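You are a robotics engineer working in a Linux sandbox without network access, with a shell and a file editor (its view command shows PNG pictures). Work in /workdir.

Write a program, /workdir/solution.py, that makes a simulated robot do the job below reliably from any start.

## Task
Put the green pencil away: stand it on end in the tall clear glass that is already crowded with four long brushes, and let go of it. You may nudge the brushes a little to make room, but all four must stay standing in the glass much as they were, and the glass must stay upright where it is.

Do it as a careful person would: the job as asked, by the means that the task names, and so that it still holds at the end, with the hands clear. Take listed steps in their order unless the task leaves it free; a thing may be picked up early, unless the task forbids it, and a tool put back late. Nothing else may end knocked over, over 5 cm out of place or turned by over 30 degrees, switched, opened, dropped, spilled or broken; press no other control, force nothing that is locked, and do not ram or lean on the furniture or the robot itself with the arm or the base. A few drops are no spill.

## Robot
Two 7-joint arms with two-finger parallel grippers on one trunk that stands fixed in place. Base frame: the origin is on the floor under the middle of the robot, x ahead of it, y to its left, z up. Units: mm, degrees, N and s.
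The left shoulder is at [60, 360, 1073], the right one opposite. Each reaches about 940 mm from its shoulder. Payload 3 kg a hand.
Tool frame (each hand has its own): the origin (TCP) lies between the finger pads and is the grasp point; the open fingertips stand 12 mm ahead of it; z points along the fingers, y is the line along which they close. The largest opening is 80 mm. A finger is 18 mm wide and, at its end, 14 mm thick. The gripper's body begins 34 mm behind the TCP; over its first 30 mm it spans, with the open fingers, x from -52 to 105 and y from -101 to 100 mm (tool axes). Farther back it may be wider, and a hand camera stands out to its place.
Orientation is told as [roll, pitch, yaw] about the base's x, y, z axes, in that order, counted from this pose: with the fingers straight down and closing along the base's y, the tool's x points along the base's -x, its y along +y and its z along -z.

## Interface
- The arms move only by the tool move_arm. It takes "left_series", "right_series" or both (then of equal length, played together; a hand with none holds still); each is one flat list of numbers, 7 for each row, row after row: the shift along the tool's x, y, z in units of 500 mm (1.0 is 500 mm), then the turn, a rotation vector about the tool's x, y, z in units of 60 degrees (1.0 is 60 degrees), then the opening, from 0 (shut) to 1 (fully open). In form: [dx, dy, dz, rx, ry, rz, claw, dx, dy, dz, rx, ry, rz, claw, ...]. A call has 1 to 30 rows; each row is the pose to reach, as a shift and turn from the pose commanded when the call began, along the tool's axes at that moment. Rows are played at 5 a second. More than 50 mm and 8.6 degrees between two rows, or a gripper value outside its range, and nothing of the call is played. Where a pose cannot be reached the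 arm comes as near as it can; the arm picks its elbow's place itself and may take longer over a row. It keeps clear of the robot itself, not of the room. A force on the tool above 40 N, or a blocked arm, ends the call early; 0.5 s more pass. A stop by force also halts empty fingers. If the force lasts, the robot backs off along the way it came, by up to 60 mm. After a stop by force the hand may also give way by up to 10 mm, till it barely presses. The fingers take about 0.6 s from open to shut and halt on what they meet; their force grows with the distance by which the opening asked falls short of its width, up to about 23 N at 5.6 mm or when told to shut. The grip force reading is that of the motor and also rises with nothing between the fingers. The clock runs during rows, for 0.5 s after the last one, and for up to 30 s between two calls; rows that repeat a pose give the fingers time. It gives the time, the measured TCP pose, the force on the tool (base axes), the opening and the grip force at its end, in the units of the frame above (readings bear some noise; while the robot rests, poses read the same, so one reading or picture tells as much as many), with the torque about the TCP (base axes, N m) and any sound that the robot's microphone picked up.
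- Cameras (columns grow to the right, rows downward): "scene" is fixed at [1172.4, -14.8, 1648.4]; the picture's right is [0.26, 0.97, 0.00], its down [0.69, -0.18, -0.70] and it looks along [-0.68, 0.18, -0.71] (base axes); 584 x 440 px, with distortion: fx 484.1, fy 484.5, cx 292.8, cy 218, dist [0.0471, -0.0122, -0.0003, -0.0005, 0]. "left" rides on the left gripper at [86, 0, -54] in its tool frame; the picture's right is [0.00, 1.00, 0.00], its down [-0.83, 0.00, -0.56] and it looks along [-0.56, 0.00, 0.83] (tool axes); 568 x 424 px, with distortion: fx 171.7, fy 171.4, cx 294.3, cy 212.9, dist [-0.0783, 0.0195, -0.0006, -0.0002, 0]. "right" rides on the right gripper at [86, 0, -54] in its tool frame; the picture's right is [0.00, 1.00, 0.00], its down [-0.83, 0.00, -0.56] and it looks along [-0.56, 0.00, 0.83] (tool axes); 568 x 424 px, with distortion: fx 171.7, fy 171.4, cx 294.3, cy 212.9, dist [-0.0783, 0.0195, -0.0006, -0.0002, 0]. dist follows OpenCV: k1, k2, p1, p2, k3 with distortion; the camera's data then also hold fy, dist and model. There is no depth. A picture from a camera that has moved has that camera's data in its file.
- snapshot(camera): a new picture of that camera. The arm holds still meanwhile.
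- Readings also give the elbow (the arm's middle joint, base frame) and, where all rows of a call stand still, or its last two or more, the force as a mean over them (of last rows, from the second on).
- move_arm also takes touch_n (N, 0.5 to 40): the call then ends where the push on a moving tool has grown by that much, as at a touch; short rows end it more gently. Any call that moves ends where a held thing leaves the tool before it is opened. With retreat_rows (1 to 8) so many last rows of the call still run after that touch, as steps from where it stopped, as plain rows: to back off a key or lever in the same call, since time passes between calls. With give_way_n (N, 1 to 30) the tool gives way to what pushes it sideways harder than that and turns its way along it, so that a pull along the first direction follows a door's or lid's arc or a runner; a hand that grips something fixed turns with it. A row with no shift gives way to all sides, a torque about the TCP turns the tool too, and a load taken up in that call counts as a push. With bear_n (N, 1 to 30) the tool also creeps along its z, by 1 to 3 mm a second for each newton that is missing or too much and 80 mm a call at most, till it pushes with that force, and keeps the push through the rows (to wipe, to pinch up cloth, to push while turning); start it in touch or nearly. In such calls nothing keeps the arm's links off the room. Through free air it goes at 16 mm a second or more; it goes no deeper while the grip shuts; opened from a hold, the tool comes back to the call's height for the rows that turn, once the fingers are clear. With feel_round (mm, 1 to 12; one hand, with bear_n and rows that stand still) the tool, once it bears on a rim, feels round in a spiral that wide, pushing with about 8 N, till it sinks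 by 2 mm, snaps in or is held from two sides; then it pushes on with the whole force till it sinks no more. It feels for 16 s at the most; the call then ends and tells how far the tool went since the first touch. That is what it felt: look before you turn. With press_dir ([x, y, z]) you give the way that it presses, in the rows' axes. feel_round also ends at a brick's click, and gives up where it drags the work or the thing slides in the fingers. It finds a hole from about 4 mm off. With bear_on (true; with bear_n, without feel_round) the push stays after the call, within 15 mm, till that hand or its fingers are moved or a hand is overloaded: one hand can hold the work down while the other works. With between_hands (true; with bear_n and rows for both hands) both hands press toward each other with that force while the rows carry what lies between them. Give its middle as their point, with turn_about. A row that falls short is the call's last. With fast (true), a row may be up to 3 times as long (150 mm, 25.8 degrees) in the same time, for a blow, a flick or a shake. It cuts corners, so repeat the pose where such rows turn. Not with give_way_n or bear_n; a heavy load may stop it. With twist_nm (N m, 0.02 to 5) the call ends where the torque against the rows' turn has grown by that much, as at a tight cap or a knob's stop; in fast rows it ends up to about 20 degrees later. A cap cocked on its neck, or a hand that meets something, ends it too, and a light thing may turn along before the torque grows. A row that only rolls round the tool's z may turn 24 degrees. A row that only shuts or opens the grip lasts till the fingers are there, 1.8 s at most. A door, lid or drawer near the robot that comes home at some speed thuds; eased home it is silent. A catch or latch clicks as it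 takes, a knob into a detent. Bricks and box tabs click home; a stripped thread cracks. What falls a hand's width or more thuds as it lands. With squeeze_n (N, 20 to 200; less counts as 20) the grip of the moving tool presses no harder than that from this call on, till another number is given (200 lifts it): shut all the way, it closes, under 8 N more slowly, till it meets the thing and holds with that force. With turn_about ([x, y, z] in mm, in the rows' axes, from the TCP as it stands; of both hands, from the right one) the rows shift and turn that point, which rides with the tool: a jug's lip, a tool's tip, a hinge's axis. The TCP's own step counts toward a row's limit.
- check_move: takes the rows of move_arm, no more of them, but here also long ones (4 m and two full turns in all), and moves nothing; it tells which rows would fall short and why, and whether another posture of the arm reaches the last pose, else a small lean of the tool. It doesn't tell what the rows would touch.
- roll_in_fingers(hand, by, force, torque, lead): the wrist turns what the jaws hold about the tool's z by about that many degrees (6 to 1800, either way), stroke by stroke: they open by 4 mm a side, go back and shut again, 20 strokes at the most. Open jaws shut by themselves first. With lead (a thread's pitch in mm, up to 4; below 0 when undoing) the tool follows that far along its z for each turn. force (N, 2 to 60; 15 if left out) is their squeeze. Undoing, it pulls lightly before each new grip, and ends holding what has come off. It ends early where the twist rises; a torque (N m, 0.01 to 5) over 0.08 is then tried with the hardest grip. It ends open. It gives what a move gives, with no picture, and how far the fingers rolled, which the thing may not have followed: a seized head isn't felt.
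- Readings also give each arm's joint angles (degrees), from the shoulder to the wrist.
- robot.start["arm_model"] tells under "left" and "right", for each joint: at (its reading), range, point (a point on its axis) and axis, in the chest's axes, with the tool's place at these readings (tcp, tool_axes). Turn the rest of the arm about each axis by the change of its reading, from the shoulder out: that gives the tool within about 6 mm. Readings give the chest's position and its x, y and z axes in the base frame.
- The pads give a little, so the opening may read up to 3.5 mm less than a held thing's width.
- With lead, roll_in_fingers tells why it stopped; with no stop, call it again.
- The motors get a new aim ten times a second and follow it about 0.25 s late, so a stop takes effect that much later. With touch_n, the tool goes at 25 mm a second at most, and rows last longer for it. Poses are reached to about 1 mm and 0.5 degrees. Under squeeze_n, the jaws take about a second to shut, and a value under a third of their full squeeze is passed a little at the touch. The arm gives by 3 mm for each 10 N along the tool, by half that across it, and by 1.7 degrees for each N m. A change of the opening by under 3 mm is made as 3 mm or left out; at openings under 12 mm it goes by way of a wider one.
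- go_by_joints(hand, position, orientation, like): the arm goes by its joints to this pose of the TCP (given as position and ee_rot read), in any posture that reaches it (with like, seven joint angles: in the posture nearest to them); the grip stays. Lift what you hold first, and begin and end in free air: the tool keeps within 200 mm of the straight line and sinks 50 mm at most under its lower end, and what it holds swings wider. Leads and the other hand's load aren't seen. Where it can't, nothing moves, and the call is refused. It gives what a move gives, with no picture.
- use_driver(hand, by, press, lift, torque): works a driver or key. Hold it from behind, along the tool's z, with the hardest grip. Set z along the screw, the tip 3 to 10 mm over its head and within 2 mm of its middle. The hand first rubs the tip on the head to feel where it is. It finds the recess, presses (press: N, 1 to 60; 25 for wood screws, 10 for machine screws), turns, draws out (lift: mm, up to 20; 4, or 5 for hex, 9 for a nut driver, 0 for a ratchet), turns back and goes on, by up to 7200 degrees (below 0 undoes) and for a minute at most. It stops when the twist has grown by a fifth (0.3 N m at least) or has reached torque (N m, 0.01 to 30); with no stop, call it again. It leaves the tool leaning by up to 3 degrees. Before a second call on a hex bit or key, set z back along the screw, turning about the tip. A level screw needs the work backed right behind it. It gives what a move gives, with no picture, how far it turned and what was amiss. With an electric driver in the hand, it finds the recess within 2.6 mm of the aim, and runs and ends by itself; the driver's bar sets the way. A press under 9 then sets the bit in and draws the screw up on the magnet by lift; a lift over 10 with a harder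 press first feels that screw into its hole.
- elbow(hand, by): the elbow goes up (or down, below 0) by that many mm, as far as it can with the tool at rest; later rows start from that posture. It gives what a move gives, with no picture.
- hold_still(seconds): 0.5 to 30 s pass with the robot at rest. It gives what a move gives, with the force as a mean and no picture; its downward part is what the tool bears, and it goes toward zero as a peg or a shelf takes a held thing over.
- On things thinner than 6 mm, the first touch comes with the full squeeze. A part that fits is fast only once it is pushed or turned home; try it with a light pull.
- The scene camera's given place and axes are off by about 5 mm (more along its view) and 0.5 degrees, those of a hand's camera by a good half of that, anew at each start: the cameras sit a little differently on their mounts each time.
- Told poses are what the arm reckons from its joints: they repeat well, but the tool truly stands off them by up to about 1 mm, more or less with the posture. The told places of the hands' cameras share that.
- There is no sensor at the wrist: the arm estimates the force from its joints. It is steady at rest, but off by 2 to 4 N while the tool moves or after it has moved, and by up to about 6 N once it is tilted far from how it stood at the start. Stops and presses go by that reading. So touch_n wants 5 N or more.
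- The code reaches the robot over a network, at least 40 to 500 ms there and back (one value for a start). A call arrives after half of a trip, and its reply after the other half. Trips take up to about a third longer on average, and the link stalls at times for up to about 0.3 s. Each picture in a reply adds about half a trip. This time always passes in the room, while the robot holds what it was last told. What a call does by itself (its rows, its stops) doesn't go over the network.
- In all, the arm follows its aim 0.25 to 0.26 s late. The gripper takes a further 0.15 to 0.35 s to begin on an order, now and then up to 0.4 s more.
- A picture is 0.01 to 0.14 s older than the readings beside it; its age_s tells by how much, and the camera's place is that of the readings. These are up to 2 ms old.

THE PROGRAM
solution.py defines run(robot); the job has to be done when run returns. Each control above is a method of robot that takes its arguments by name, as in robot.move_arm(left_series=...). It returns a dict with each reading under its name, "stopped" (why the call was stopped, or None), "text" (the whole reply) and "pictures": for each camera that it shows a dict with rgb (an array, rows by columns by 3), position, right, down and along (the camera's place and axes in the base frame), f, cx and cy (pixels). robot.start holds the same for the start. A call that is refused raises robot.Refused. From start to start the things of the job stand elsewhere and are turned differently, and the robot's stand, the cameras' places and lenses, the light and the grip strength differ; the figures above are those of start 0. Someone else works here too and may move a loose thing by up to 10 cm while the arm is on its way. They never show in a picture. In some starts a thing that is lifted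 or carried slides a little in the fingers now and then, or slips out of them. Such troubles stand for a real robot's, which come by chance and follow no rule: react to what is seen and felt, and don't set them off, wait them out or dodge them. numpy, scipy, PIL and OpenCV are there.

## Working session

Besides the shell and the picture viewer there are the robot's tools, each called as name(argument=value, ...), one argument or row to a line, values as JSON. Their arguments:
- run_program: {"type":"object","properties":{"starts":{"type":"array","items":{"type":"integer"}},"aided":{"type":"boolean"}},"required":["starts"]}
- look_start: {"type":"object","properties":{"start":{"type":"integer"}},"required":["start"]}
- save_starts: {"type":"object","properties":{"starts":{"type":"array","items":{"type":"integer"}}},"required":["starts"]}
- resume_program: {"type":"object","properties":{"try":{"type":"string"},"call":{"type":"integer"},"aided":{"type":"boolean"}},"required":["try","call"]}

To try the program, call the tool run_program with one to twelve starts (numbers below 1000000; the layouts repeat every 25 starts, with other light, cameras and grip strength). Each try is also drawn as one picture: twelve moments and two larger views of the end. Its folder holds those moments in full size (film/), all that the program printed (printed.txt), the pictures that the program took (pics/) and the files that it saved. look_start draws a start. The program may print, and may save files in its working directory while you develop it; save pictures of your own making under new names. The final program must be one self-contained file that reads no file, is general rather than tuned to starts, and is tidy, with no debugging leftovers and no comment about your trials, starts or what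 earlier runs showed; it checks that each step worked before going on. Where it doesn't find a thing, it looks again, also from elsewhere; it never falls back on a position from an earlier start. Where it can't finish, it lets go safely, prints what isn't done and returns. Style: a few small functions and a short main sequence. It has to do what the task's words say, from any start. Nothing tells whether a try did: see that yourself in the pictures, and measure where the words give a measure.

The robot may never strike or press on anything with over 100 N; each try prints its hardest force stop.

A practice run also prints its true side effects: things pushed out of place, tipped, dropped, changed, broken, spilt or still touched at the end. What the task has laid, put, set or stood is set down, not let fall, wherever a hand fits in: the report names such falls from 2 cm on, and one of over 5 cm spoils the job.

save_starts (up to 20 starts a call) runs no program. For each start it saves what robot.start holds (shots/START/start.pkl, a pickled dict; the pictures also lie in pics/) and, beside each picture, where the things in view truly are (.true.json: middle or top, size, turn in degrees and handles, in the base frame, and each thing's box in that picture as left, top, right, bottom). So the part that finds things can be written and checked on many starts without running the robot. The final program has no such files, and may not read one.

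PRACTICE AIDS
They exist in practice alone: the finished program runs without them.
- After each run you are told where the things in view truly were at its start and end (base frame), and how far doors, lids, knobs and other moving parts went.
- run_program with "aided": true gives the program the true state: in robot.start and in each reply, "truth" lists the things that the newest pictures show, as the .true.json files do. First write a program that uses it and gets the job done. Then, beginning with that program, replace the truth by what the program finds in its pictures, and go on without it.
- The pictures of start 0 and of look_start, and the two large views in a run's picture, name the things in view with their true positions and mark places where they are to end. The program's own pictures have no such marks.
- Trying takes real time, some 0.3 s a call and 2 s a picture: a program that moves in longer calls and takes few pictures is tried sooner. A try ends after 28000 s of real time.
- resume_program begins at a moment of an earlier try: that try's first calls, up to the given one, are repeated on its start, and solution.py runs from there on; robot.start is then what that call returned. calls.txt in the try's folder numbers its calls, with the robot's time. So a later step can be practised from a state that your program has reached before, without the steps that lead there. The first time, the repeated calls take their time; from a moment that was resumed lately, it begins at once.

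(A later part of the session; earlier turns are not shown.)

```bash
cd /workdir; cat dev/core.py
```

```text
"""Stand the green pencil in the glass of brushes.

The pencil is taken by its eraser end, turned upright and lowered into the
free side of the glass.  If it lies so that this grip is out of reach, it is
first laid down in a better place.  Units: mm and degrees, in the base frame.
"""
from collections import namedtuple
from itertools import islice, product

import cv2
import numpy as np
from scipy import ndimage
from scipy.spatial.transform import Rotation

UP = np.array([0., 0., 1.])
FINGERS_DOWN = np.diag([-1., 1., -1.])
SIDE = {'left': 1, 'right': -1}
AREA = (500, -650), (1000, 750)                          # the part of the bench that is searched
BENCH, FLOOR, RIM, TIPS = 800., 813.5, 950., 1040.       # heights: bench, glass floor, rim, brush tips
CLEAR, HIGH = 1130., 1220.                               # travel heights: empty or level, pencil upright
LENGTH, GREEN, HOLD = 172., (24., 158.), 14.             # along the pencil, from its eraser end
RESTING = [0, -21, -7, 126, -2, 75, -41]                 # the joint angles of a parked arm
ROUNDS = 20
HAND = np.array([                                        # boxes round the shut hand, in tool axes
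    [[-9, -21, -8], [9, 21, 12]], [[-10, -29, -20], [10, 29, -8]], [[-11, -33, -34], [11, 33, -20]],
    [[-22, -102, -50], [22, 102, -34]], [[-32, -104, -100], [32, 104, -50]],
    [[-53, -20, -82], [-30, 20, -42]], [[72, -17, -82], [110, 17, -45]], [[30, -8, -100], [72, 8, -66]],
    [[-50, -100, -135], [50, 100, -100]], [[-55, -55, -270], [55, 55, -135]]], float)

Pose = namedtuple('Pose', 'p R')                         # the TCP and the tool's axes
Pencil = namedtuple('Pencil', 'end along')               # the eraser end and the way to the tip
Glass = namedtuple('Glass', 'centre brushes views')      # each brush as its foot and its tip
Bench = namedtuple('Bench', 'edge room')                 # the front edge's x; the free room round points
Placing = namedtuple('Placing', 'hand slant seat')
Plan = namedtuple('Plan', 'hand opening grip held route')  # held: the pencil in tool axes


class Mishap(Exception):
    """A step did not work out."""


# ---------------------------------------------------------------- geometry

def unit(vector):
    return vector / np.linalg.norm(vector)


def level(angle):
    return np.array([np.cos(np.radians(angle)), np.sin(np.radians(angle)), 0.])


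def heading(vector):
    return np.degrees(np.arctan2(vector[1], vector[0]))


def wrap(angle):
    return (angle + 180) % 360 - 180


def turn(vector):
    return Rotation.from_rotvec(vector, degrees=True).as_matrix()


def raised(pose, height):
    return Pose(pose.p + height * UP, pose.R)


def on(pencil, distance):
    """The points that lie at these distances from the pencil's eraser end."""
    return pencil.end + np.multiply.outer(distance, pencil.along)


def in_tool(pose, pencil):
    return Pencil((pencil.end - pose.p) @ pose.R, pencil.along @ pose.R)


def in_room(pose, held):
    return Pencil(pose.p + pose.R @ held.end, pose.R @ held.along)


def grip_pose(point, along, toward, slant):
    """The pose whose fingertips just pass the pencil at `point`, leaning back by `slant`."""
    c, s = np.cos(np.radians(slant)), np.sin(np.radians(slant))
    x, z = s * toward - c * along, c * toward + s * along
    return Pose(point - (12 * c + 9 * abs(s) - 4) * toward, np.c_[x, np.cross(z, x), z])


# ---------------------------------------------------------------- the arm's reach and room

def shoulder(hand):
    return np.array([60., 360. * SIDE[hand], 1073.])


def stretch(hand, pose):
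    """The distance from shoulder to wrist; the arm is straight at 719."""
    x, y, z = (shoulder(hand) - pose.p) @ pose.R
    return np.hypot(z + 207, np.hypot(x, y) - 88)


def wrist_turn(hand, pose):
    """About the angle of the last joint, which runs from -209 to 119."""
    x, y, _ = (shoulder(hand) + 450 * UP - pose.p) @ pose.R
    return wrap(SIDE[hand] * heading((x, y)) + 45) - 45


def bend(hand, pose):
    """By how much level fingers point aside from the arm; the wrist cannot pass through straight."""
    return wrap(heading(pose.R[:, 2]) - heading(pose.p - shoulder(hand)))


def leeway(hand, pose):
    """What the arm has to spare at this pose and just above it, in mm of reach or degrees of the wrist."""
    wrist = wrist_turn(hand, pose)
    return min(719 - stretch(hand, pose), 719 - stretch(hand, raised(pose, 70)), 119 - wrist, wrist + 209)


def aloft(hand, pose, height=CLEAR, limit=680):
    """The pose at a travel height, drawn in toward the shoulder as far as the reach asks."""
    pose = raised(pose, height - pose.p[2])
    while stretch(hand, pose) > limit:
        pose = Pose(pose.p + 5 * level(heading(shoulder(hand) - pose.p)), pose.R)
    return pose


def chart(hand, pose):
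    """Position, swing and twist of a pose, the twist counted the way the wrist can turn."""
    z = pose.R[:, 2]
    swing = np.cross(-UP, z) / np.sinc(np.arccos(np.clip(-z[2], -1, 1)) / np.pi) * 180 / np.pi
    near = heading(pose.p - shoulder(hand)) + SIDE[hand] * wrist_turn(hand, pose)
    return np.r_[pose.p, swing[:2], near + wrap(heading(-(turn(-swing) @ pose.R)[:, 0]) - near)]


def between(hand, poses, step, angle):
    """The poses after the first, filled in so that no step is longer than given."""
    path = []
    for a, b in zip(poses, poses[1:]):
        a, b = chart(hand, a), chart(hand, b)
        count = int(max(np.linalg.norm((b - a)[:3]) / step, np.linalg.norm((b - a)[3:]) / angle)) + 1
        path += [Pose(c[:3], turn([*c[3:5], 0]) @ turn(c[5] * UP) @ FINGERS_DOWN) for c in np.linspace(a, b, count + 1)[1:]]
    return path


def line_gap(line, points):
    return np.linalg.norm(points - on(line, np.clip((points - line.end) @ line.along, 0, LENGTH)), axis=1).min()


def hand_gap(pose, points):
    local = ((points - pose.p) @ pose.R)[:, None]
    return np.linalg.norm(local - np.clip(local, HAND[:, 0], HAND[:, 1]), axis=2).min()


def forearm_gap(hand, pose, points):
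    z = pose.R[:, 2]
    back = unit(shoulder(hand) + 250 * UP - pose.p + 207 * z)
    wrist = pose.p - 207 * z + 88 * unit(back - z * (back @ z))
    hub = wrist + 72 * SIDE[hand] * unit(np.cross(back, z))
    return min(line_gap(Pencil(start, back), points) for start in (wrist, hub)) - 64


def brush_points(glass, start, count):
    return np.concatenate([np.linspace(foot + start * (tip - foot), tip, count) for foot, tip in glass.brushes])


def path_gap(hand, poses, glass, held=None):
    """How near the arm and a held pencil come to the glass and its brushes."""
    wall = [glass.centre + 30 * level(a) + z * UP for a in range(0, 360, 30) for z in np.linspace(BENCH, RIM, 8)]
    points = np.r_[wall, brush_points(glass, .65, 6)]
    return min(min(hand_gap(pose, points), forearm_gap(hand, pose, points),
                   line_gap(in_room(pose, held), points) if held else np.inf)
               for pose in poses[:1] + between(hand, poses, 20, 8))


# ---------------------------------------------------------------- seeing

def project(picture, points):
    """The rows and columns at which the points are seen."""
    local = (points - picture['position']) @ np.array([picture[axis] for axis in ('right', 'down', 'along')]).T
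    x, y = np.moveaxis(local[..., :2] / np.maximum(local[..., 2:], 1), -1, 0)
    k1, k2, p1, p2, k3 = picture['dist']
    r = np.minimum(x * x + y * y, 5)
    gain = 1 + r * (k1 + r * (k2 + r * k3)) + 2 * (p1 * y + p2 * x)
    return np.array([picture['fy'] * (y * gain + p1 * r) + picture['cy'], picture['f'] * (x * gain + p2 * r) + picture['cx']])


def sample(picture, image, points):
    """The image's values at the points; 0 outside the picture."""
    return ndimage.map_coordinates(image, project(picture, points), order=1)


def tone(picture, red, green, blue):
    """A mix of the logarithms of the colours, so that contrasts do not depend on the light."""
    return np.log(picture['rgb'] + 8.) @ (red, green, blue)


def greenness(picture):
    return tone(picture, -.7, 1, -.3)


def plane(low, high, height, step):
    x, y = np.mgrid[low[0]:high[0]:step, low[1]:high[1]:step]
    return np.dstack([x, y, np.full(x.shape, height)])


def see_rim(pictures, low, high, step):
    """The foot of the likeliest thin dark ring at the rim's height, and the share of it that shows."""
    grid, inside = plane(np.subtract(low, 40), np.add(high, 40), RIM, step), np.s_[int(40 / step):-int(40 / step)]
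    score = 0
    for picture in pictures:
        light = sample(picture, tone(picture, 0, 1, 0), grid)
        for angle in range(0, 360, 10):
            inner, ring, outer = (np.roll(light, -np.round(r / step * level(angle)[:2]).astype(int), (0, 1)) for r in (25, 31, 37))
            score += np.clip((np.minimum(inner, outer) - ring) / .15, 0, 1) * (ring > 1) / (36 * len(pictures))
    score = ndimage.gaussian_filter(score, 1 / step)[inside, inside]
    return grid[inside, inside].reshape(-1, 3)[score.argmax()] * (1, 1, 0), score.max()


def see_sticks(views, images, centre, top, count, rests=(23.5,)):
    """The best lines from the floor of the glass up to `top` that stand out in all images, with their scores."""
    feet = [foot for foot in plane((-24, -24), (25, 25), FLOOR, 4).reshape(-1, 3) if np.hypot(*foot[:2]) < 25]
    rests = [r * level(angle) + RIM * UP for r in rests for angle in range(0, 360, 4)]
    lines = centre + np.array([(foot, foot + (rest - foot) * (top - FLOOR) / (RIM - FLOOR)) for foot in feet for rest in rests])
    points = lines[:, :1] + np.linspace(.25, .95, 24)[:, None] * np.diff(lines, axis=1)
    seen = np.array([sample(view, np.clip(image, 0, 1), points) for view, image in zip(views, images)])
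    score = np.sort(seen, axis=0)[:2].mean((0, 2))
    found = []
    for _ in range(count):
        best = score.argmax()
        found.append((lines[best], score[best]))
        score[np.linalg.norm(points - points[best], axis=2)[:, 8:].min(1) < 6] = 0
    return found


def see_glass(views, guess):
    """The glass and its brushes from views all round it; the camera's mounting error cancels between them."""
    guess, _ = see_rim(views, guess - 40, guess + 40, 2)
    rims, scores = zip(*(see_rim([view], guess - 12, guess + 12, .5) for view in views))
    if np.mean(scores) < .35:
        return None
    centre = np.mean(rims, axis=0)
    views = [dict(view, position=view['position'] + centre - rim) for view, rim in zip(views, rims)]
    dark = [ndimage.black_tophat(ndimage.gaussian_filter(tone(view, 0, 1, 0), .5), 15) / .6 for view in views]
    brushes = [line for line, score in see_sticks(views, dark, centre, TIPS, 4) if score > .35]
    return Glass(centre, np.array(brushes), views) if len(brushes) > 1 else None


def pencil_stands_in(glass):
    bench, green = plane(glass.centre - (0, 100, 0), glass.centre + 100, BENCH, 5), []
    for view in glass.views:
        image = ndimage.gaussian_filter(tone(view, -.5, 1, -.5), .7)
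        green.append((image - np.median(sample(view, image, bench)) - .03) / .12)
    return see_sticks(glass.views, green, glass.centre, FLOOR + 145, 1, (10, 17, 23.5))[0][1] > .08


def green_streak(picture):
    """The likeliest pencil-sized green streak on the bench: its score, its middle and its heading."""
    grid = plane(*AREA, BENCH + 4, 2)
    ridge = np.clip(ndimage.white_tophat(sample(picture, greenness(picture), grid), 9) / .2, 0, 1)
    around, found = plane((-70, -70), (71, 71), 0, 2), []
    for angle in range(0, 180, 3):
        short, off = np.abs(around @ level(angle)) < 66, np.abs(around @ level(angle + 90))
        line, flanks = short & (off < 2.5), short & (off > 8) & (off < 13)
        score = cv2.filter2D(ridge.astype(np.float32), -1, line / line.sum() - flanks / flanks.sum())
        found.append((score.max(), grid.reshape(-1, 3)[score.argmax()], angle))
    return max(found, key=lambda streak: streak[0])


def see_pencil(picture):
    """The pencil lying on the bench, or None unless the picture shows all of it."""
    score, middle, angle = green_streak(picture)
    if score < .6:
        return None
    s, w = np.mgrid[-100:100, -8:9]
    green = sample(picture, greenness(picture), middle + s[..., None] * level(angle) + w[..., None] * level(angle + 90))
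    green = np.maximum(green - np.median(green[:, [0, -1]]), 1e-3)
    profile = ndimage.gaussian_filter1d(green[:, 5:-5].mean(1), 1.5)
    body = np.flatnonzero(profile > np.median(profile[40:160]) / 2)
    body = max(np.split(body, np.flatnonzero(np.diff(body) > 30) + 1), key=len)
    axis = np.polyfit(s[body].ravel(), w[body].ravel(), 1, w=green[body].ravel())
    first, last = (middle + e * level(angle) + np.polyval(axis, e) * level(angle + 90) for e in s[body[[0, -1]], 0])
    ways = [Pencil((first + last) / 2 - np.mean(GREEN) * along, along) for along in (unit(last - first), unit(first - last))]
    pink = [sample(picture, tone(picture, .3, -1, .7), on(way, np.arange(3, 20))).mean() for way in ways]
    whole = abs(np.linalg.norm(last - first) - np.ptp(GREEN)) < 8 and np.ptp(pink) > .04
    return ways[np.argmax(pink)] if whole else None


def see_sag(picture, pose, held):
    """The angle by which the pencil has pivoted in the fingers, or None if it is not seen there."""
    across = unit(np.cross(pose.R @ held.along, picture['position'] - pose.p))
    angles = np.arange(-16, 26, .25)
    lines = np.array([on(in_room(Pose(pose.p, pose.R @ turn([0, a, 0])), held), np.arange(45, 155, 2)) for a in angles])
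    green = sample(picture, greenness(picture), lines[:, None] + np.arange(-26, 26.1, .5)[:, None, None] * across)
    ridge = ndimage.gaussian_filter1d(green[:, 18:-18] - np.maximum(green[:, :-36], green[:, 36:]), 3, axis=1)
    if np.mean(ridge > .05, axis=2).max() < .75:
        return None
    score = np.maximum(ridge, 0).mean(2).max(1)
    return np.average(angles, weights=np.maximum(score - .85 * score.max(), 0))


def see_bench(pictures, pencil, glass):
    """The bare part of the bench: the smooth patch round the pencil and the glass."""
    grid, beside = plane(*AREA, BENCH, 5), np.cross(UP, pencil.along)
    line = on(pencil, np.arange(0, LENGTH, 5))
    seeds = np.r_[line[::2] + np.copysign(25, beside[0]) * beside, [glass.centre + 60 * level(a) for a in range(-60, 61, 10)]]

    def at(chart, points):
        return ndimage.map_coordinates(chart, (points - grid[0, 0]).T[:2] / 5, order=0)

    def seeded(smooth):
        patches = ndimage.label(ndimage.binary_opening(smooth, iterations=2))[0]
        return np.isin(patches, np.flatnonzero(np.bincount(at(patches, seeds))[1:] > 3) + 1)

    votes = 0
    for picture in pictures:
        light, warmth = (sample(picture, ndimage.gaussian_filter(tone(picture, *mix), .7), grid) for mix in ((0, 1, 0), (1, 0, -1)))
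        edges = np.hypot(*(ndimage.gaussian_gradient_magnitude(chart, .7) for chart in (light, warmth)))
        votes += seeded((edges < .04) & (light > 1))
    under_pencil = np.linalg.norm(grid[:, :, None] - line, axis=3).min(2) < 24
< truncated lines 319-383 >
...failed):
    """Grips anywhere along the pencil, surest first; a skewed one turns the pencil as it shuts."""
    found = []
    spots, slants, skews = (8, 30, 60, 86, 120, 152), (0, 12, 22, -20, -33, -42), range(-60, 61, 20)
    for hand, way, spot, slant, skew in product(SIDE, (1, -1), spots, slants, skews):
        point, swing = on(pencil, spot), turn(skew * UP)
        grip = grip_pose(point, way * swing @ pencil.along, -UP, slant)
        if (spare := leeway(hand, grip)) > 6 and (gap := path_gap(hand, approach(hand, grip), glass)) > .5:
            held = in_tool(grip, Pencil(point + swing @ (pencil.end - point), swing @ pencil.along))
            cost = abs(spot - 86) / 6 + abs(slant) / 4 + 2 * abs(skew) + max(0, 29 - spare) + max(0, 35 - gap) ** 2 / 10
            if not skew or line_gap(in_room(grip, held), glass.centre[None] + BENCH * UP) > 38:
                found.append((cost + 10 * (hand != taker) + 30 * failures(grip, failed), Plan(hand, 28 + skew ** 2 / 100, grip, held, [])))
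    return [plan for _, plan in sorted(found, key=lambda entry: entry[0])]


def effort(hand, start, goal):
    change = chart(hand, goal) - chart(hand, start)
    return np.hypot(*change[:2]) + abs(change[5])


def free_lies(glass, bench, options):
    """Places for the pencil on bare bench, each with a cost that is low where the way on to the glass is easy."""
    for x, y, angle in product(range(625, 876, 25), range(-450, 551, 50), range(0, 360, 15)):
        lie = Pencil(np.array([x, y, BENCH + 4]) - LENGTH / 2 * level(angle), level(angle))
        space = bench.room(on(lie, np.arange(-20, LENGTH + 5, 12)))
        if space > 30 and line_gap(lie, glass.centre[None] + BENCH * UP) > 110:
            cost = x / 5
            for rank, (hand, slant, seat) in enumerate(options[:4]):
                grip = grip_pose(on(lie, HOLD), lie.along, -UP, slant)
                if leeway(hand, grip) > 30:
                    cost = min(cost, rank + effort(hand, grip, seat) / 15)
            yield cost - min(space, 80) / 2, lie


def relay_plans(taking, lies, glass, failed):
    """Ways to lay the pencil down elsewhere, low over the bench or high over the glass, each with the place."""
    hand, _, grip, held, _ = taking
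    found, margin = [], min(15, .7 * path_gap(hand, approach(hand, grip), glass, held))
    for cost, lie in lies:
        axes = turn((heading(lie.along) - heading(grip.R @ held.along)) * UP) @ grip.R
        lay = Pose(lie.end - axes @ held.end, axes)
        if leeway(hand, lay) > 20:
            cost += effort(hand, grip, lay) / 20 + 30 * failures(lay, failed)
            found += [(cost, False, lay, lie), (cost + 20, True, lay, lie)]
    found.sort(key=lambda entry: entry[0])
    for rank in np.unique(np.geomspace(1, len(found), 60).astype(int)) if found else ():
        _, high, lay, lie = found[rank - 1]
        detour = [*approach(hand, grip)[1::-1], *approach(hand, lay)[:2]] if high else []
        route = [raised(grip, 30), *detour, raised(lay, 30)]
        if path_gap(hand, approach(hand, lay), glass) > 25 and path_gap(hand, route, glass, held) > margin:
            yield taking._replace(route=route + [lay]), lie


# ---------------------------------------------------------------- moving

class Rig:
    """The robot and its last readings, moved by poses in the base frame."""

    def __init__(self, robot):
        self.robot, self.now, self.claw = robot, robot.start, dict.fromkeys(SIDE, 1.)
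        self.taken = None                                # the plan by which the pencil is held

    def pose(self, hand):
        axes = Rotation.from_euler('xyz', self.now[hand + '_ee_rot'], degrees=True).as_matrix() @ FINGERS_DOWN
        return Pose(np.array(self.now[hand + '_position'], float), axes)

    def series(self, hand, path):
        p0, R0 = self.pose(hand)
        rows = [(*(p - p0) @ R0 / 500, *Rotation.from_matrix(R0.T @ R).as_rotvec(degrees=True) / 60, self.claw[hand]) for p, R in path]
        return {hand + '_series': np.ravel(rows).tolist()}

    def reaches(self, hand, *poses):
        path = between(hand, [self.pose(hand), *poses], 300, 40)
        try:
            return 'every row is in reach' in self.robot.check_move(**self.series(hand, path))['text']
        except self.robot.Refused:
            return False

    def move(self, hand, *poses, step=40, exact=True, **touch):
        """Go through the poses; with touch_n, end early at a touch and tell whether there was one."""
        path = between(hand, [self.pose(hand), *poses], step, 7)
        for part in (path[first:first + 24] for first in range(0, len(path), 24)):
            self.now = self.robot.move_arm(**self.series(hand, part), **touch)
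            if self.taken and not self.holds():
                raise Mishap('the pencil has slipped out of the fingers')
            if self.now['stopped']:
                if touch and 'force on the tool changed' in self.now['stopped']:
                    return True
                raise Mishap(self.now['stopped'])
            miss = chart(hand, self.pose(hand)) - chart(hand, part[-1])
            if exact and (np.linalg.norm(miss[:3]) > 8 or np.linalg.norm(wrap(miss[3:])) > 5):
                raise Mishap('the arm fell short of its pose')
        return False

    def rest(self, hand):
        """Go to the waiting place by the joints, which also brings the elbow back to its usual place."""
        place, yaw = [500, 420 * SIDE[hand], 1170], -35 * SIDE[hand]
        try:
            self.now = self.robot.go_by_joints(hand=hand, position=place, orientation=[0, 0, yaw], like=RESTING)
        except self.robot.Refused:
            self.move(hand, Pose(np.array(place), turn(yaw * UP) @ FINGERS_DOWN))
        if self.now['stopped']:
            raise Mishap(self.now['stopped'])

    def grip(self, hand, opening):
        self.claw[hand], self.taken = opening / 80, None
        self.now = self.robot.move_arm(**self.series(hand, [self.pose(hand)] * 5))

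    def holds(self):
        return self.taken and self.now[self.taken.hand + '_opening'] > 3 and 'left the tool' not in (self.now['stopped'] or '')

    def look(self, camera):
        return self.robot.snapshot(camera=camera)['pictures'][camera]


def rise(rig, hand):
    """Go up to the travel height, or as near to it as the arm can."""
    pose = rig.pose(hand)
    height, straight = (CLEAR, 70) if pose.R[2, 2] < -.7 else (HIGH, 160)
    if pose.p[2] < height - 10:
        rig.move(hand, raised(pose, min(height - pose.p[2], straight)), aloft(hand, pose, height, 700), exact=False)


def park(rig, hand):
    """Rise, then go and wait in front of the bench."""
    rise(rig, hand)
    if np.abs(np.subtract(rig.now[hand + '_joint angles'], RESTING)).max() > 10:
        rig.rest(hand)


def views_around(rig, point):
    """Three pictures from above the point, a third of a turn apart, by the nearer hand."""
    hand, other = sorted(SIDE, key=lambda side: np.linalg.norm(point - shoulder(side)))
    park(rig, other)
    rig.claw[hand], views = 1., []
    for wrist in (90, -30, -150)[::1 if wrist_turn(hand, rig.pose(hand)) > -60 else -1]:
        yaw = heading(point - shoulder(hand)) + SIDE[hand] * wrist
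        rig.move(hand, aloft(hand, Pose(point, turn(yaw * UP) @ FINGERS_DOWN)))
        views.append(rig.look(hand))
    return views


def lookouts(rig, scene):
    """Pictures to search in: the scene camera's, then those from places all along the bench."""
    yield [scene]
    for y in (0, 280, -280, 520, -520):
        yield views_around(rig, np.array([720., y, 0]))


def find_glass(rig, scene):
    for pictures in lookouts(rig, scene):
        guess, score = see_rim(pictures, *AREA, 2)
        if score > .28 and (glass := see_glass(views_around(rig, guess), guess)):
            return glass


def alike(pencil, others):
    return [other for other in others if np.linalg.norm(other.end - pencil.end) < 25 and other.along @ pencil.along > .99]


def find_pencil(rig, scene):
    """The pencil, measured from right above it, and the pictures taken there."""
    for pictures in lookouts(rig, scene):
        score, guess, _ = max(map(green_streak, pictures), key=lambda streak: streak[0])
        if score > .5:
            views = views_around(rig, guess)
            near, far = (list(filter(None, map(see_pencil, group))) for group in (views, pictures))
            for pencil in near:
                if len(alike(pencil, near + far)) > 1:
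                    end, along = np.mean(alike(pencil, near), axis=0)
                    return Pencil(end, unit(along)), views
    return None, []


def choose_plan(rig, pencil, glass, bench, failed):
    """A plan that the arm confirms, and whether it ends in the glass."""
    options, fallback = placings(glass, failed), None

    def feasible(plan):
        return rig.reaches(plan.hand, *approach(plan.hand, plan.grip), *plan.route)

    def direct(lying):
        return next(filter(feasible, islice(direct_plans(lying, glass, bench, options, failed), 12)), None)

    if (plan := direct(pencil)) or not options:
        return plan, True
    lies = list(free_lies(glass, bench, options))
    for taking in islice(filter(feasible, relay_grips(pencil, glass, options[0].hand, failed)[:40]), 8):
        for plan, lie in islice(relay_plans(taking, lies, glass, failed), 8):
            if feasible(plan):
                if direct(lie):
                    return plan, False
                fallback = fallback or plan
    return fallback, False


def lower(rig, hand, pose):
    """Go down gently till the fingertips meet the bench; tell whether they did."""
    return rig.move(hand, raised(pose, -6), step=3, touch_n=5)


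def pick_up(rig, plan, failed):
    hand, grip = plan.hand, plan.grip
    failed.append(grip)                                  # till the pencil is in the fingers
    rig.claw[hand] = plan.opening / 80
    rig.move(hand, aloft(hand, grip))
    if rig.move(hand, raised(grip, 70), raised(grip, 18), touch_n=12):
        raise Mishap('something is in the way of the hand')
    if not lower(rig, hand, grip):
        rig.move(hand, grip)
    rig.grip(hand, 0)
    if not 4 < rig.now[hand + '_opening'] < 10:
        rig.grip(hand, 28)
        raise Mishap('the fingers did not shut on the pencil')
    failed.pop()
    rig.taken = plan
    rig.move(hand, plan.route[0], step=15)


def lay_down(rig, hand, route):
    rig.move(hand, *route[:-1], raised(route[-1], 18))
    if not lower(rig, hand, route[-1]) and route[-1] is not rig.taken.grip:
        raise Mishap('no bench was felt under the pencil')
    rig.grip(hand, 24)


def check_hang(rig, plan):
    """By how much the pencil has pivoted in the fingers, as the other hand's camera sees it."""
    other = min(SIDE, key=lambda side: side == plan.hand)
    rig.claw[other] = 1.
    rig.move(other, watching(other, rig.pose(plan.hand)))
    sag = see_sag(rig.look(other), rig.pose(plan.hand), plan.held)
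    park(rig, other)
    if sag is None or abs(sag) > 15:
        raise Mishap('the pencil does not hang in the fingers as it should')
    return sag if abs(sag) > 1 else 0


def check_glass(rig, scene, glass):
    """Make sure that the scene camera does not see the glass elsewhere than it did."""
    (before, was), (after, now) = (see_rim([p], glass.centre - 150, glass.centre + 150, 1) for p in (scene, rig.look('scene')))
    if min(was, now) > .4 and np.linalg.norm(after - before) > 5:
        raise Mishap('the glass has moved')


def stand_in_glass(rig, plan, scene, glass):
    """See how the pencil hangs, turn it upright over the glass, lower it to the floor and let go."""
    hand = plan.hand
    rig.move(hand, *plan.route[1:-3])
    sag = check_hang(rig, plan)
    check_glass(rig, scene, glass)
    top, hover, seat = (Pose(p, R @ turn([0, -sag, 0])) for p, R in plan.route[-3:])
    rig.move(hand, top, hover, step=30)
    if rig.move(hand, raised(seat, 14), step=10, touch_n=8):
        raise Mishap('something is in the way in the glass')
    rig.move(hand, raised(seat, -9), step=3, touch_n=5)
    rig.grip(hand, 15)
    rig.move(hand, raised(seat, 40), step=8)
    rig.move(hand, hover, top)


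def clear_hands(rig):
    """Park both hands, after putting the pencil back where it lay if it is still held."""
    if rig.holds():
        hand, grip = rig.taken.hand, rig.taken.grip
        back = [aloft(hand, grip, CLEAR + 40, 700), raised(grip, 70), grip]
        rise(rig, hand)
        if not rig.reaches(hand, *back):
            park(rig, hand)
        lay_down(rig, hand, back)
    rig.taken = None
    for hand in SIDE:
        park(rig, hand)


# ---------------------------------------------------------------- the job

def verdict(first, glass):
    """How the job stands, now that the pencil does not lie on the bench."""
    if not pencil_stands_in(glass):
        return 'Not done: the pencil was found neither on the bench nor in the glass.'
    shifts = np.linalg.norm(first.brushes[:, None, 1] - glass.brushes[:, 1], axis=2).min(1)
    if np.linalg.norm(glass.centre - first.centre) > 15:
        return 'The pencil stands in the glass, but the glass is not where it was.'
    if len(glass.brushes) < 4 or shifts.max() > 25:
        return 'The pencil stands in the glass, but not all four brushes are seen as they were.'
    return 'Done: the pencil stands in the glass, and the brushes are as they were.'


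def put_pencil_away(rig):
    """Look, then act, round after round, till the pencil is seen in the glass; tell how it ended."""
    first, failed, brought = None, [], False
    for _ in range(ROUNDS):
        try:
            clear_hands(rig)
            scene = rig.look('scene')
            if not (glass := find_glass(rig, scene)):
                return 'Not done: the glass of brushes was not found.'
            first = first or glass
            pencil, views = (None, []) if brought and pencil_stands_in(glass) else find_pencil(rig, scene)
            if not pencil:
                return verdict(first, glass)
            clear_hands(rig)
            bench = see_bench([scene, *views, *glass.views], pencil, glass)
            plan, direct = choose_plan(rig, pencil, glass, bench, failed)
            if not plan:
                return 'Not done: no safe way was found to take the pencil to the glass.'
            pick_up(rig, plan, failed)
            if direct:
                brought = True
                stand_in_glass(rig, plan, scene, glass)
            else:
                lay_down(rig, plan.hand, plan.route[1:])
        except (Mishap, rig.robot.Refused) as why:
            print('Trying again:', why)
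            if rig.holds():
                failed.append(rig.taken.route[-1])
    return 'Not done: the pencil has not been seen standing in the glass.'


def run(robot):
    rig = Rig(robot)
    print(put_pencil_away(rig))
    try:
        clear_hands(rig)
    except (Mishap, robot.Refused) as why:
        print('The hands could not be cleared:', why)
```

```bash
cd /workdir; cat dev/harness.py; cat dev/build.sh; cat dev/prelude.py; ls; ls runs 2>/dev/null | tail -20
```

```text
# ======== development logging ========
import pickle as _pk, traceback as _tb, time as _time
_run, _LOG = run, []
_F = open('trace.txt', 'w')
def _say(*a, loud=False):
    print(*a, file=_F, flush=True)
    if loud: print(*a)
def _thing(truth, name): return [t for t in truth or [] if t['name'] == name]
class _Proxy:
    def __init__(s, r): s.r, s.start, s.Refused, s.truth, s.checks, s.seen = r, r.start, r.Refused, r.start.get('truth'), 0, None
    def __getattr__(s, n): return getattr(s.r, n)
    def check_move(s, **k):
        o = s.r.check_move(**k); s.checks += 1
        _say('  check', len(list(k.values())[0]) // 7, o['text'][:230]); return o
    def snapshot(s, camera):
        o = s.r.snapshot(camera=camera); s.truth = o.get('truth'); rig = _RIG[0]
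        _LOG.append(dict(name='/'.join(f.name for f in _tb.extract_stack()[-5:-2]), cam=camera, pic=o['pictures'][camera], truth=s.truth, t=rig.now['t'],
                         poses={h: tuple(rig.pose(h)) for h in SIDE}, held=rig.taken and (rig.taken.hand, tuple(rig.taken.held))))
        return o
_RIG = []
_move, _grip = Rig.move, Rig.grip
def _state(rig, h):
    out = ''
    things = rig.now.get('truth')
    st = [x['centre'][:2] for x in _thing(things, 'tall glass') + _thing(things, 'art brush')]
    if len(st) == 5:
        if rig.robot.seen is not None and np.abs(np.array(st) - rig.robot.seen).max() > 1.5: _say('GLASS CHANGED', (np.array(st) - rig.robot.seen).tolist(), loud=True)
        rig.robot.seen = np.array(st)
    for t in _thing(things, 'pencil'):
        if rig.taken:
            pose = rig.pose(h); c = (np.array(t['centre']) - pose.p) @ pose.R; e = on(rig.taken.held, 86)
            out = f' inhand {(c - e).round(1)} sag {np.degrees(np.arctan2(c[2], -c[0]) - np.arctan2(e[2], -e[0])):.1f}'
    return out
def _m(rig, h, *poses, **k):
    _RIG[:] = [rig]
    try: return _move(rig, h, *poses, **k)
    finally:
        n = rig.now
        _say(_tb.extract_stack()[-2].name, h, rig.pose(h).p, 'err', (rig.pose(h).p - poses[-1].p).round(1), np.round(n[h + '_joint angles']).astype(int), 'F', n[h + '_contact_force'], 'open', n[h + '_opening'], 't', n['t'], _state(rig, h), (n['stopped'] or '')[:200])
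def _g(rig, h, o):
    _grip(rig, h, o); _say('grip', o, rig.now[h + '_opening'], 'F', rig.now[h + '_contact_force'], rig.pose(h).p)
_rest = Rig.rest
def _r(rig, h):
    _RIG[:] = [rig]; t = rig.now['t']
    try: _rest(rig, h)
    finally: _say('rest', h, rig.pose(h).p, np.round(rig.now[h + '_joint angles']).astype(int), 'dt', round(rig.now['t'] - t, 1), _state(rig, h), rig.now['text'][:150].replace('\n', ' | '))
Rig.move, Rig.grip, Rig.rest = _m, _g, _r
def _wrap(name, tell):
    f = globals()[name]
    def g(*a, **k):
        t = _time.process_time(); o = f(*a, **k); _say(name, tell(o, *a), f'[{_time.process_time() - t:.1f}s]', loud=True); return o
    globals()[name] = g
def _tg(o, rig, scene):
    t = _thing(rig.robot.truth, 'tall glass')
    return o and f'{o.centre[:2]} n{len(o.brushes)} ' + (f"err {o.centre[:2] - t[0]['centre'][:2]}" if t else '')
def _tp(o, rig, scene):
    t, p = _thing(rig.robot.truth, 'pencil'), o[0]
    if p and t:
        a = level(t[0]['yaw']); d = on(p, 86) - t[0]['centre']
        return f"{on(p, 86)[:2]} {heading(p.along):.0f} err {d @ a:.1f} {d @ np.cross(UP, a):.1f} {wrap(heading(p.along) - t[0]['yaw']):.1f}"
    return p and f'{on(p, 86)[:2]} {heading(p.along):.0f}'
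def _tc(o, rig, *a):
    p, d = o; n, rig.robot.checks = rig.robot.checks, 0
    return p and f"{'DIRECT' if d else 'RELAY'} {p.hand} slant {-np.degrees(np.arcsin(p.grip.R[2, 0])):.0f} o{p.opening:.0f} n{len(p.route)} to {p.route[-1].p[:2].round()} way {heading(p.route[-1].R[:, 2]):.0f} checks {n}"
_wrap('find_glass', _tg); _wrap('find_pencil', _tp); _wrap('choose_plan', _tc)
_wrap('see_bench', lambda o, *a: o.edge)
_wrap('see_sag', lambda o, *a: f'{o}' + _state(_RIG[0], _RIG[0].taken.hand))
def run(robot):
    np.set_printoptions(suppress=True, precision=1, linewidth=200)
    try: _run(_Proxy(robot))
    finally: _pk.dump(_LOG, open('log.pkl', 'wb'))
cd /workdir; cat dev/core.py dev/harness.py > solution.py
[ -n "$1" ] && sed "s/@MODE/$1/; s/@SALT/$2/" dev/prelude.py >> solution.py; python -c "import ast;ast.parse(open('solution.py').read())"

# ======== practice only: first lay the pencil in an awkward place ========
MODE, SALT = '@MODE', @SALT
_choose, _done = choose_plan, []
def choose_plan(rig, pencil, glass, bench, failed):
    if _done and np.linalg.norm(_done[-1].end - pencil.end) < 30 or len(_done) > 2 or (_done and _done[0] is None):
        _done[:] = [Pencil(np.zeros(3), UP)] * 3
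        return _choose(rig, pencil, glass, bench, failed)
    r = np.random.default_rng(SALT + int(glass.centre[0] / 20))
    grips = relay_grips(pencil, glass, 'left', [])
    if MODE == 'skew':
        want = r.choice([32, 44, 64]); grips = [g for g in grips if g.opening == want and (g.grip.R[2, 0] > .3) == (SALT % 2 == 1)]
        lies = list(free_lies(glass, bench, placings(glass, [])))
        for g in grips[:10]:
            for plan, lie in islice(relay_plans(g, lies, glass, []), 3):
                if rig.reaches(plan.hand, *approach(plan.hand, plan.grip), *plan.route):
                    _done[:] = [Pencil(np.zeros(3), UP)] * 3
                    _say('PRELUDE skew opening', want, 'slant', round(-np.degrees(np.arcsin(plan.grip.R[2, 0]))), 'to', on(lie, 86)[:2], round(heading(lie.along)), loud=True); return plan, False
        return _choose(rig, pencil, glass, bench, failed)
    grips = [g for g in grips if g.opening == 28]
    for _ in range(300):
        c = glass.centre + r.uniform(42, 100) * level(r.uniform(0, 360)) + 804 * UP
        if MODE == 'far': c[:2] = r.uniform(850, 920), r.uniform(-200, 200)
        a = r.uniform(0, 360); lie = Pencil(c - 86 * level(a), level(a))
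        if c[0] < bench.edge + 40 or line_gap(lie, glass.centre[None] + 804 * UP) < 42 or on(lie, np.array([0, 172]))[:, 0].max() > bench.edge + 325: continue
        for hand, o, grip, held, _ in grips:
            axes = turn((a - heading(grip.R @ held.along)) * UP) @ grip.R; lay = Pose(lie.end - axes @ held.end, axes)
            if leeway(hand, lay) > 7 and path_gap(hand, approach(hand, lay), glass, held) > 6:
                plan = Plan(hand, o, grip, held, [raised(grip, 30), *approach(hand, grip)[1::-1], *approach(hand, lay)[:2], raised(lay, 30), lay])
                if path_gap(hand, plan.route, glass, held) > 6 and rig.reaches(hand, *approach(hand, grip), *plan.route):
                    _done.append(lie); _say('PRELUDE to', c[:2], round(a), 'slant', round(-np.degrees(np.arcsin(grip.R[2, 0]))), loud=True); return plan, False
    return _choose(rig, pencil, glass, bench, failed)
dev
pics
runs
shots
solution.py
start0
trace.txt
015_start34
015_start35
015_start36
016_start52
016_start55
016_start58
016_start60
017_start57
017_start58
017_start61
018_start38
018_start51
018_start54
018_start56
018_start62
018_start64
019_start76
019_start78
019_start81
019_start83
```

```bash
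cd /workdir; sed -n 312,392p dev/core.py; cat dev/standing.py
```

```text
    votes = 0
    for picture in pictures:
        light, warmth = (sample(picture, ndimage.gaussian_filter(tone(picture, *mix), .7), grid) for mix in ((0, 1, 0), (1, 0, -1)))
        edges = np.hypot(*(ndimage.gaussian_gradient_magnitude(chart, .7) for chart in (light, warmth)))
        votes += seeded((edges < .04) & (light > 1))
    under_pencil = np.linalg.norm(grid[:, :, None] - line, axis=3).min(2) < 24
    room = 5 * ndimage.distance_transform_edt(np.pad(seeded((votes > 1) | under_pencil), 1))[1:-1, 1:-1]
    return Bench(grid[np.argmax(np.sum(room > 0, axis=1) > 40), 0, 0], lambda points: at(room, points).min())


# ---------------------------------------------------------------- planning

def failures(pose, failed):
    """How often a step has gone wrong at about this pose."""
    return sum(np.linalg.norm(pose.p - p) < 20 and np.trace(pose.R.T @ R) > 2.8 for p, R in failed)


def placings(glass, failed):
    """The best poses for holding the pencil in the glass, leaning away from the brushes."""
    brushes = brush_points(glass, 0, 24)
    swept = np.concatenate([brush_points(glass, .65, 9)] + [glass.brushes[:, 1] - drop * UP for drop in range(10, 120, 10)])
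    found = []
    for side, (foot, rest) in product(range(0, 360, 15), ((9, 16), (4, 19), (0, 22))):
        along = unit((foot - rest) * level(side) + (FLOOR - RIM) * UP)
        pencil = Pencil(glass.centre + foot * level(side) + FLOOR * UP - LENGTH * along, along)
        room = line_gap(pencil, brushes) - 7
        for way, slant in product(range(0, 360, 6) if room > 0 else (), (0, 10, 20)):
            seat = grip_pose(on(pencil, HOLD), along, unit(level(way) - along * (level(way) @ along)), slant)
            gap = hand_gap(seat, swept) - 4
            for hand in SIDE:
                far = max(stretch(hand, seat), stretch(hand, raised(seat, 160)))
                bent = abs(bend(hand, seat))
                if far < 712 and bent > 25 and gap > -3:
                    cost = max(0, far - 670) / 6 + max(0, 55 - bent) / 5 + rest / 8 - min(gap, 14) - min(room, 10)
                    found.append((cost + 4 * failures(seat, failed), (hand, slant, way // 18), Placing(hand, slant, seat)))
    best = {}
    for cost, kind, placing in sorted(found, key=lambda entry: entry[0]):
        best.setdefault(kind, (cost, placing))
    return [placing for cost, placing in best.values() if cost < min(entry[0] for entry in best.values()) + 3]


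def approach(hand, grip):
    return [aloft(hand, grip), raised(grip, 70), grip]


def showing(hand, seat, bench):
    """Where the held pencil is looked at: over the bench and leaning away from its edge, in case it falls."""
    place = np.array([np.clip(bench.edge + 95, 700, 820), 0, HIGH])
    yaw = heading(place - shoulder(hand)) + SIDE[hand] * (20 if SIDE[hand] * bend(hand, seat) > 0 else -45)
    return Pose(place, turn(yaw * UP) @ turn([0, -55, 0]) @ turn(180 * UP) @ FINGERS_DOWN)


def watching(hand, shown):
    """The pose from which this hand's camera looks level at the pencil that is shown."""
    return Pose(shown.p + (-185, 205 * SIDE[hand], -10), turn(-55 * SIDE[hand] * UP) @ turn([0, -48, 0]) @ FINGERS_DOWN)


def direct_plans(pencil, glass, bench, options, failed):
    """Ways to take the pencil by its eraser end and stand it in the glass."""
    for hand, slant, seat in options:
        grip = grip_pose(on(pencil, HOLD), pencil.along, -UP, slant)
        if leeway(hand, grip) > 11 and not failures(grip, failed) and path_gap(hand, approach(hand, grip), glass) > 20:
            held = in_tool(grip, pencil)
            finish = [showing(hand, seat, bench), aloft(hand, seat, HIGH, 710), raised(seat, 165)]
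            for detour, margin in (([], 25), ([aloft(hand, grip, CLEAR, 700)], 5)):
                start = [raised(grip, 70), *detour]
                if path_gap(hand, start + finish[:1], glass, held) > margin and path_gap(hand, finish, glass, held) > 1:
                    yield Plan(hand, 28, grip, held, start + finish + [seat])


def relay_grips(pencil, glass, taker, failed):
    """Grips anywhere along the pencil, surest first; a skewed one turns the pencil as it shuts."""
    found = []
    spots, slants, skews = (8, 30, 60, 86, 120, 152), (0, 12, 22, -20, -33, -42), range(-60, 61, 20)
    for hand, way, spot, slant, skew in product(SIDE, (1, -1), spots, slants, skews):
        point, swing = on(pencil, spot), turn(skew * UP)
        grip = grip_pose(point, way * swing @ pencil.along, -UP, slant)
        if (spare := leeway(hand, grip)) > 6 and (gap := path_gap(hand, approach(hand, grip), glass)) > .5:
            held = in_tool(grip, Pencil(point + swing @ (pencil.end - point), swing @ pencil.along))
            cost = abs(spot - 86) / 6 + abs(slant) / 4 + 2 * abs(skew) + max(0, 29 - spare) + max(0, 35 - gap) ** 2 / 10
            if not skew or line_gap(in_room(grip, held), glass.centre[None] + BENCH * UP) > 38:
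import sys, glob, pickle, os; os.environ['OMP_NUM_THREADS']='1'
sys.path.insert(0,'dev')
from core import *
from multiprocessing import Pool
def seen_lines(views, images, centre, top, rests):
    feet = [foot for foot in plane((-24, -24), (25, 25), FLOOR, 4).reshape(-1, 3) if np.hypot(*foot[:2]) < 25]
    rests = [r * level(angle) + RIM * UP for r in rests for angle in range(0, 360, 4)]
    lines = centre + np.array([(foot, foot + (rest - foot) * (top - FLOOR) / (RIM - FLOOR)) for foot in feet for rest in rests])
    points = lines[:, :1] + np.linspace(.25, .95, 24)[:, None] * np.diff(lines, axis=1)
    return np.array([sample(view, np.clip(image, 0, 1), points) for view, image in zip(views, images)])
def job(f):
    L=pickle.load(open(f,'rb')); out=[]
    G=[e for e in L if 'find_glass' in e['name'] and e['cam']!='scene']
    for i in range(0,len(G)-2,3):
        views=[e['pic'] for e in G[i:i+3]]; tr=G[i+2]['truth'] or []
        g=[t for t in tr if t['name']=='tall glass']; p=[t for t in tr if t['name']=='pencil']
        if not g or not p: continue
        guess=np.array([*g[0]['centre'][:2],0.]); inside=p[0]['centre'][2]>850
        dist=np.linalg.norm(np.array(p[0]['centre'][:2])-guess[:2])
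        if not inside and dist>200 and i>0: continue
        glass=see_glass(views,guess)
        if not glass: continue
        a=(glass.views,glass.centre,FLOOR+145,(10,17,23.5)); F=[]
        for mix in ((-.5,1,-.5),(-.7,1,-.3),(-.85,1,-.15)):
            ims=[ndimage.gaussian_filter(tone(v,*mix),.7) for v in glass.views]
            for green in ([(ndimage.white_tophat(im,15)-.06)/.2 for im in ims],[(im-.08)/.2 for im in ims],[np.minimum(ndimage.white_tophat(im,15)-.06,im-.03)/.15 for im in ims]):
                g_=seen_lines(a[0],green,*a[1:]).mean(2); F+=[g_.max(),g_.mean(0).max()]
        out.append((f.split('/')[1],i,inside,round(dist),F))
    return out
with Pool(2) as P: R=sum(P.map(job,sorted(sum((glob.glob(f'runs/{p}_start*/log.pkl') for p in sys.argv[1:]),[]))),[])
for k,n in enumerate([f'{m} {k} {c}' for m in (.5,.7,.85) for k in ('hat','abs','both') for c in ('best','mean')]):
    I=sorted((r for r in R if r[2]),key=lambda r:r[4][k]); O=sorted((r for r in R if not r[2]),key=lambda r:-r[4][k])
    print(n,len(I),len(O),'IN',[(r[0][:3]+r[0][-2:],round(float(r[4][k]),2)) for r in I[:3]],'OUT',[(r[0][:3]+r[0][-2:],r[3],round(float(r[4][k]),2)) for r in O[:3]])
```

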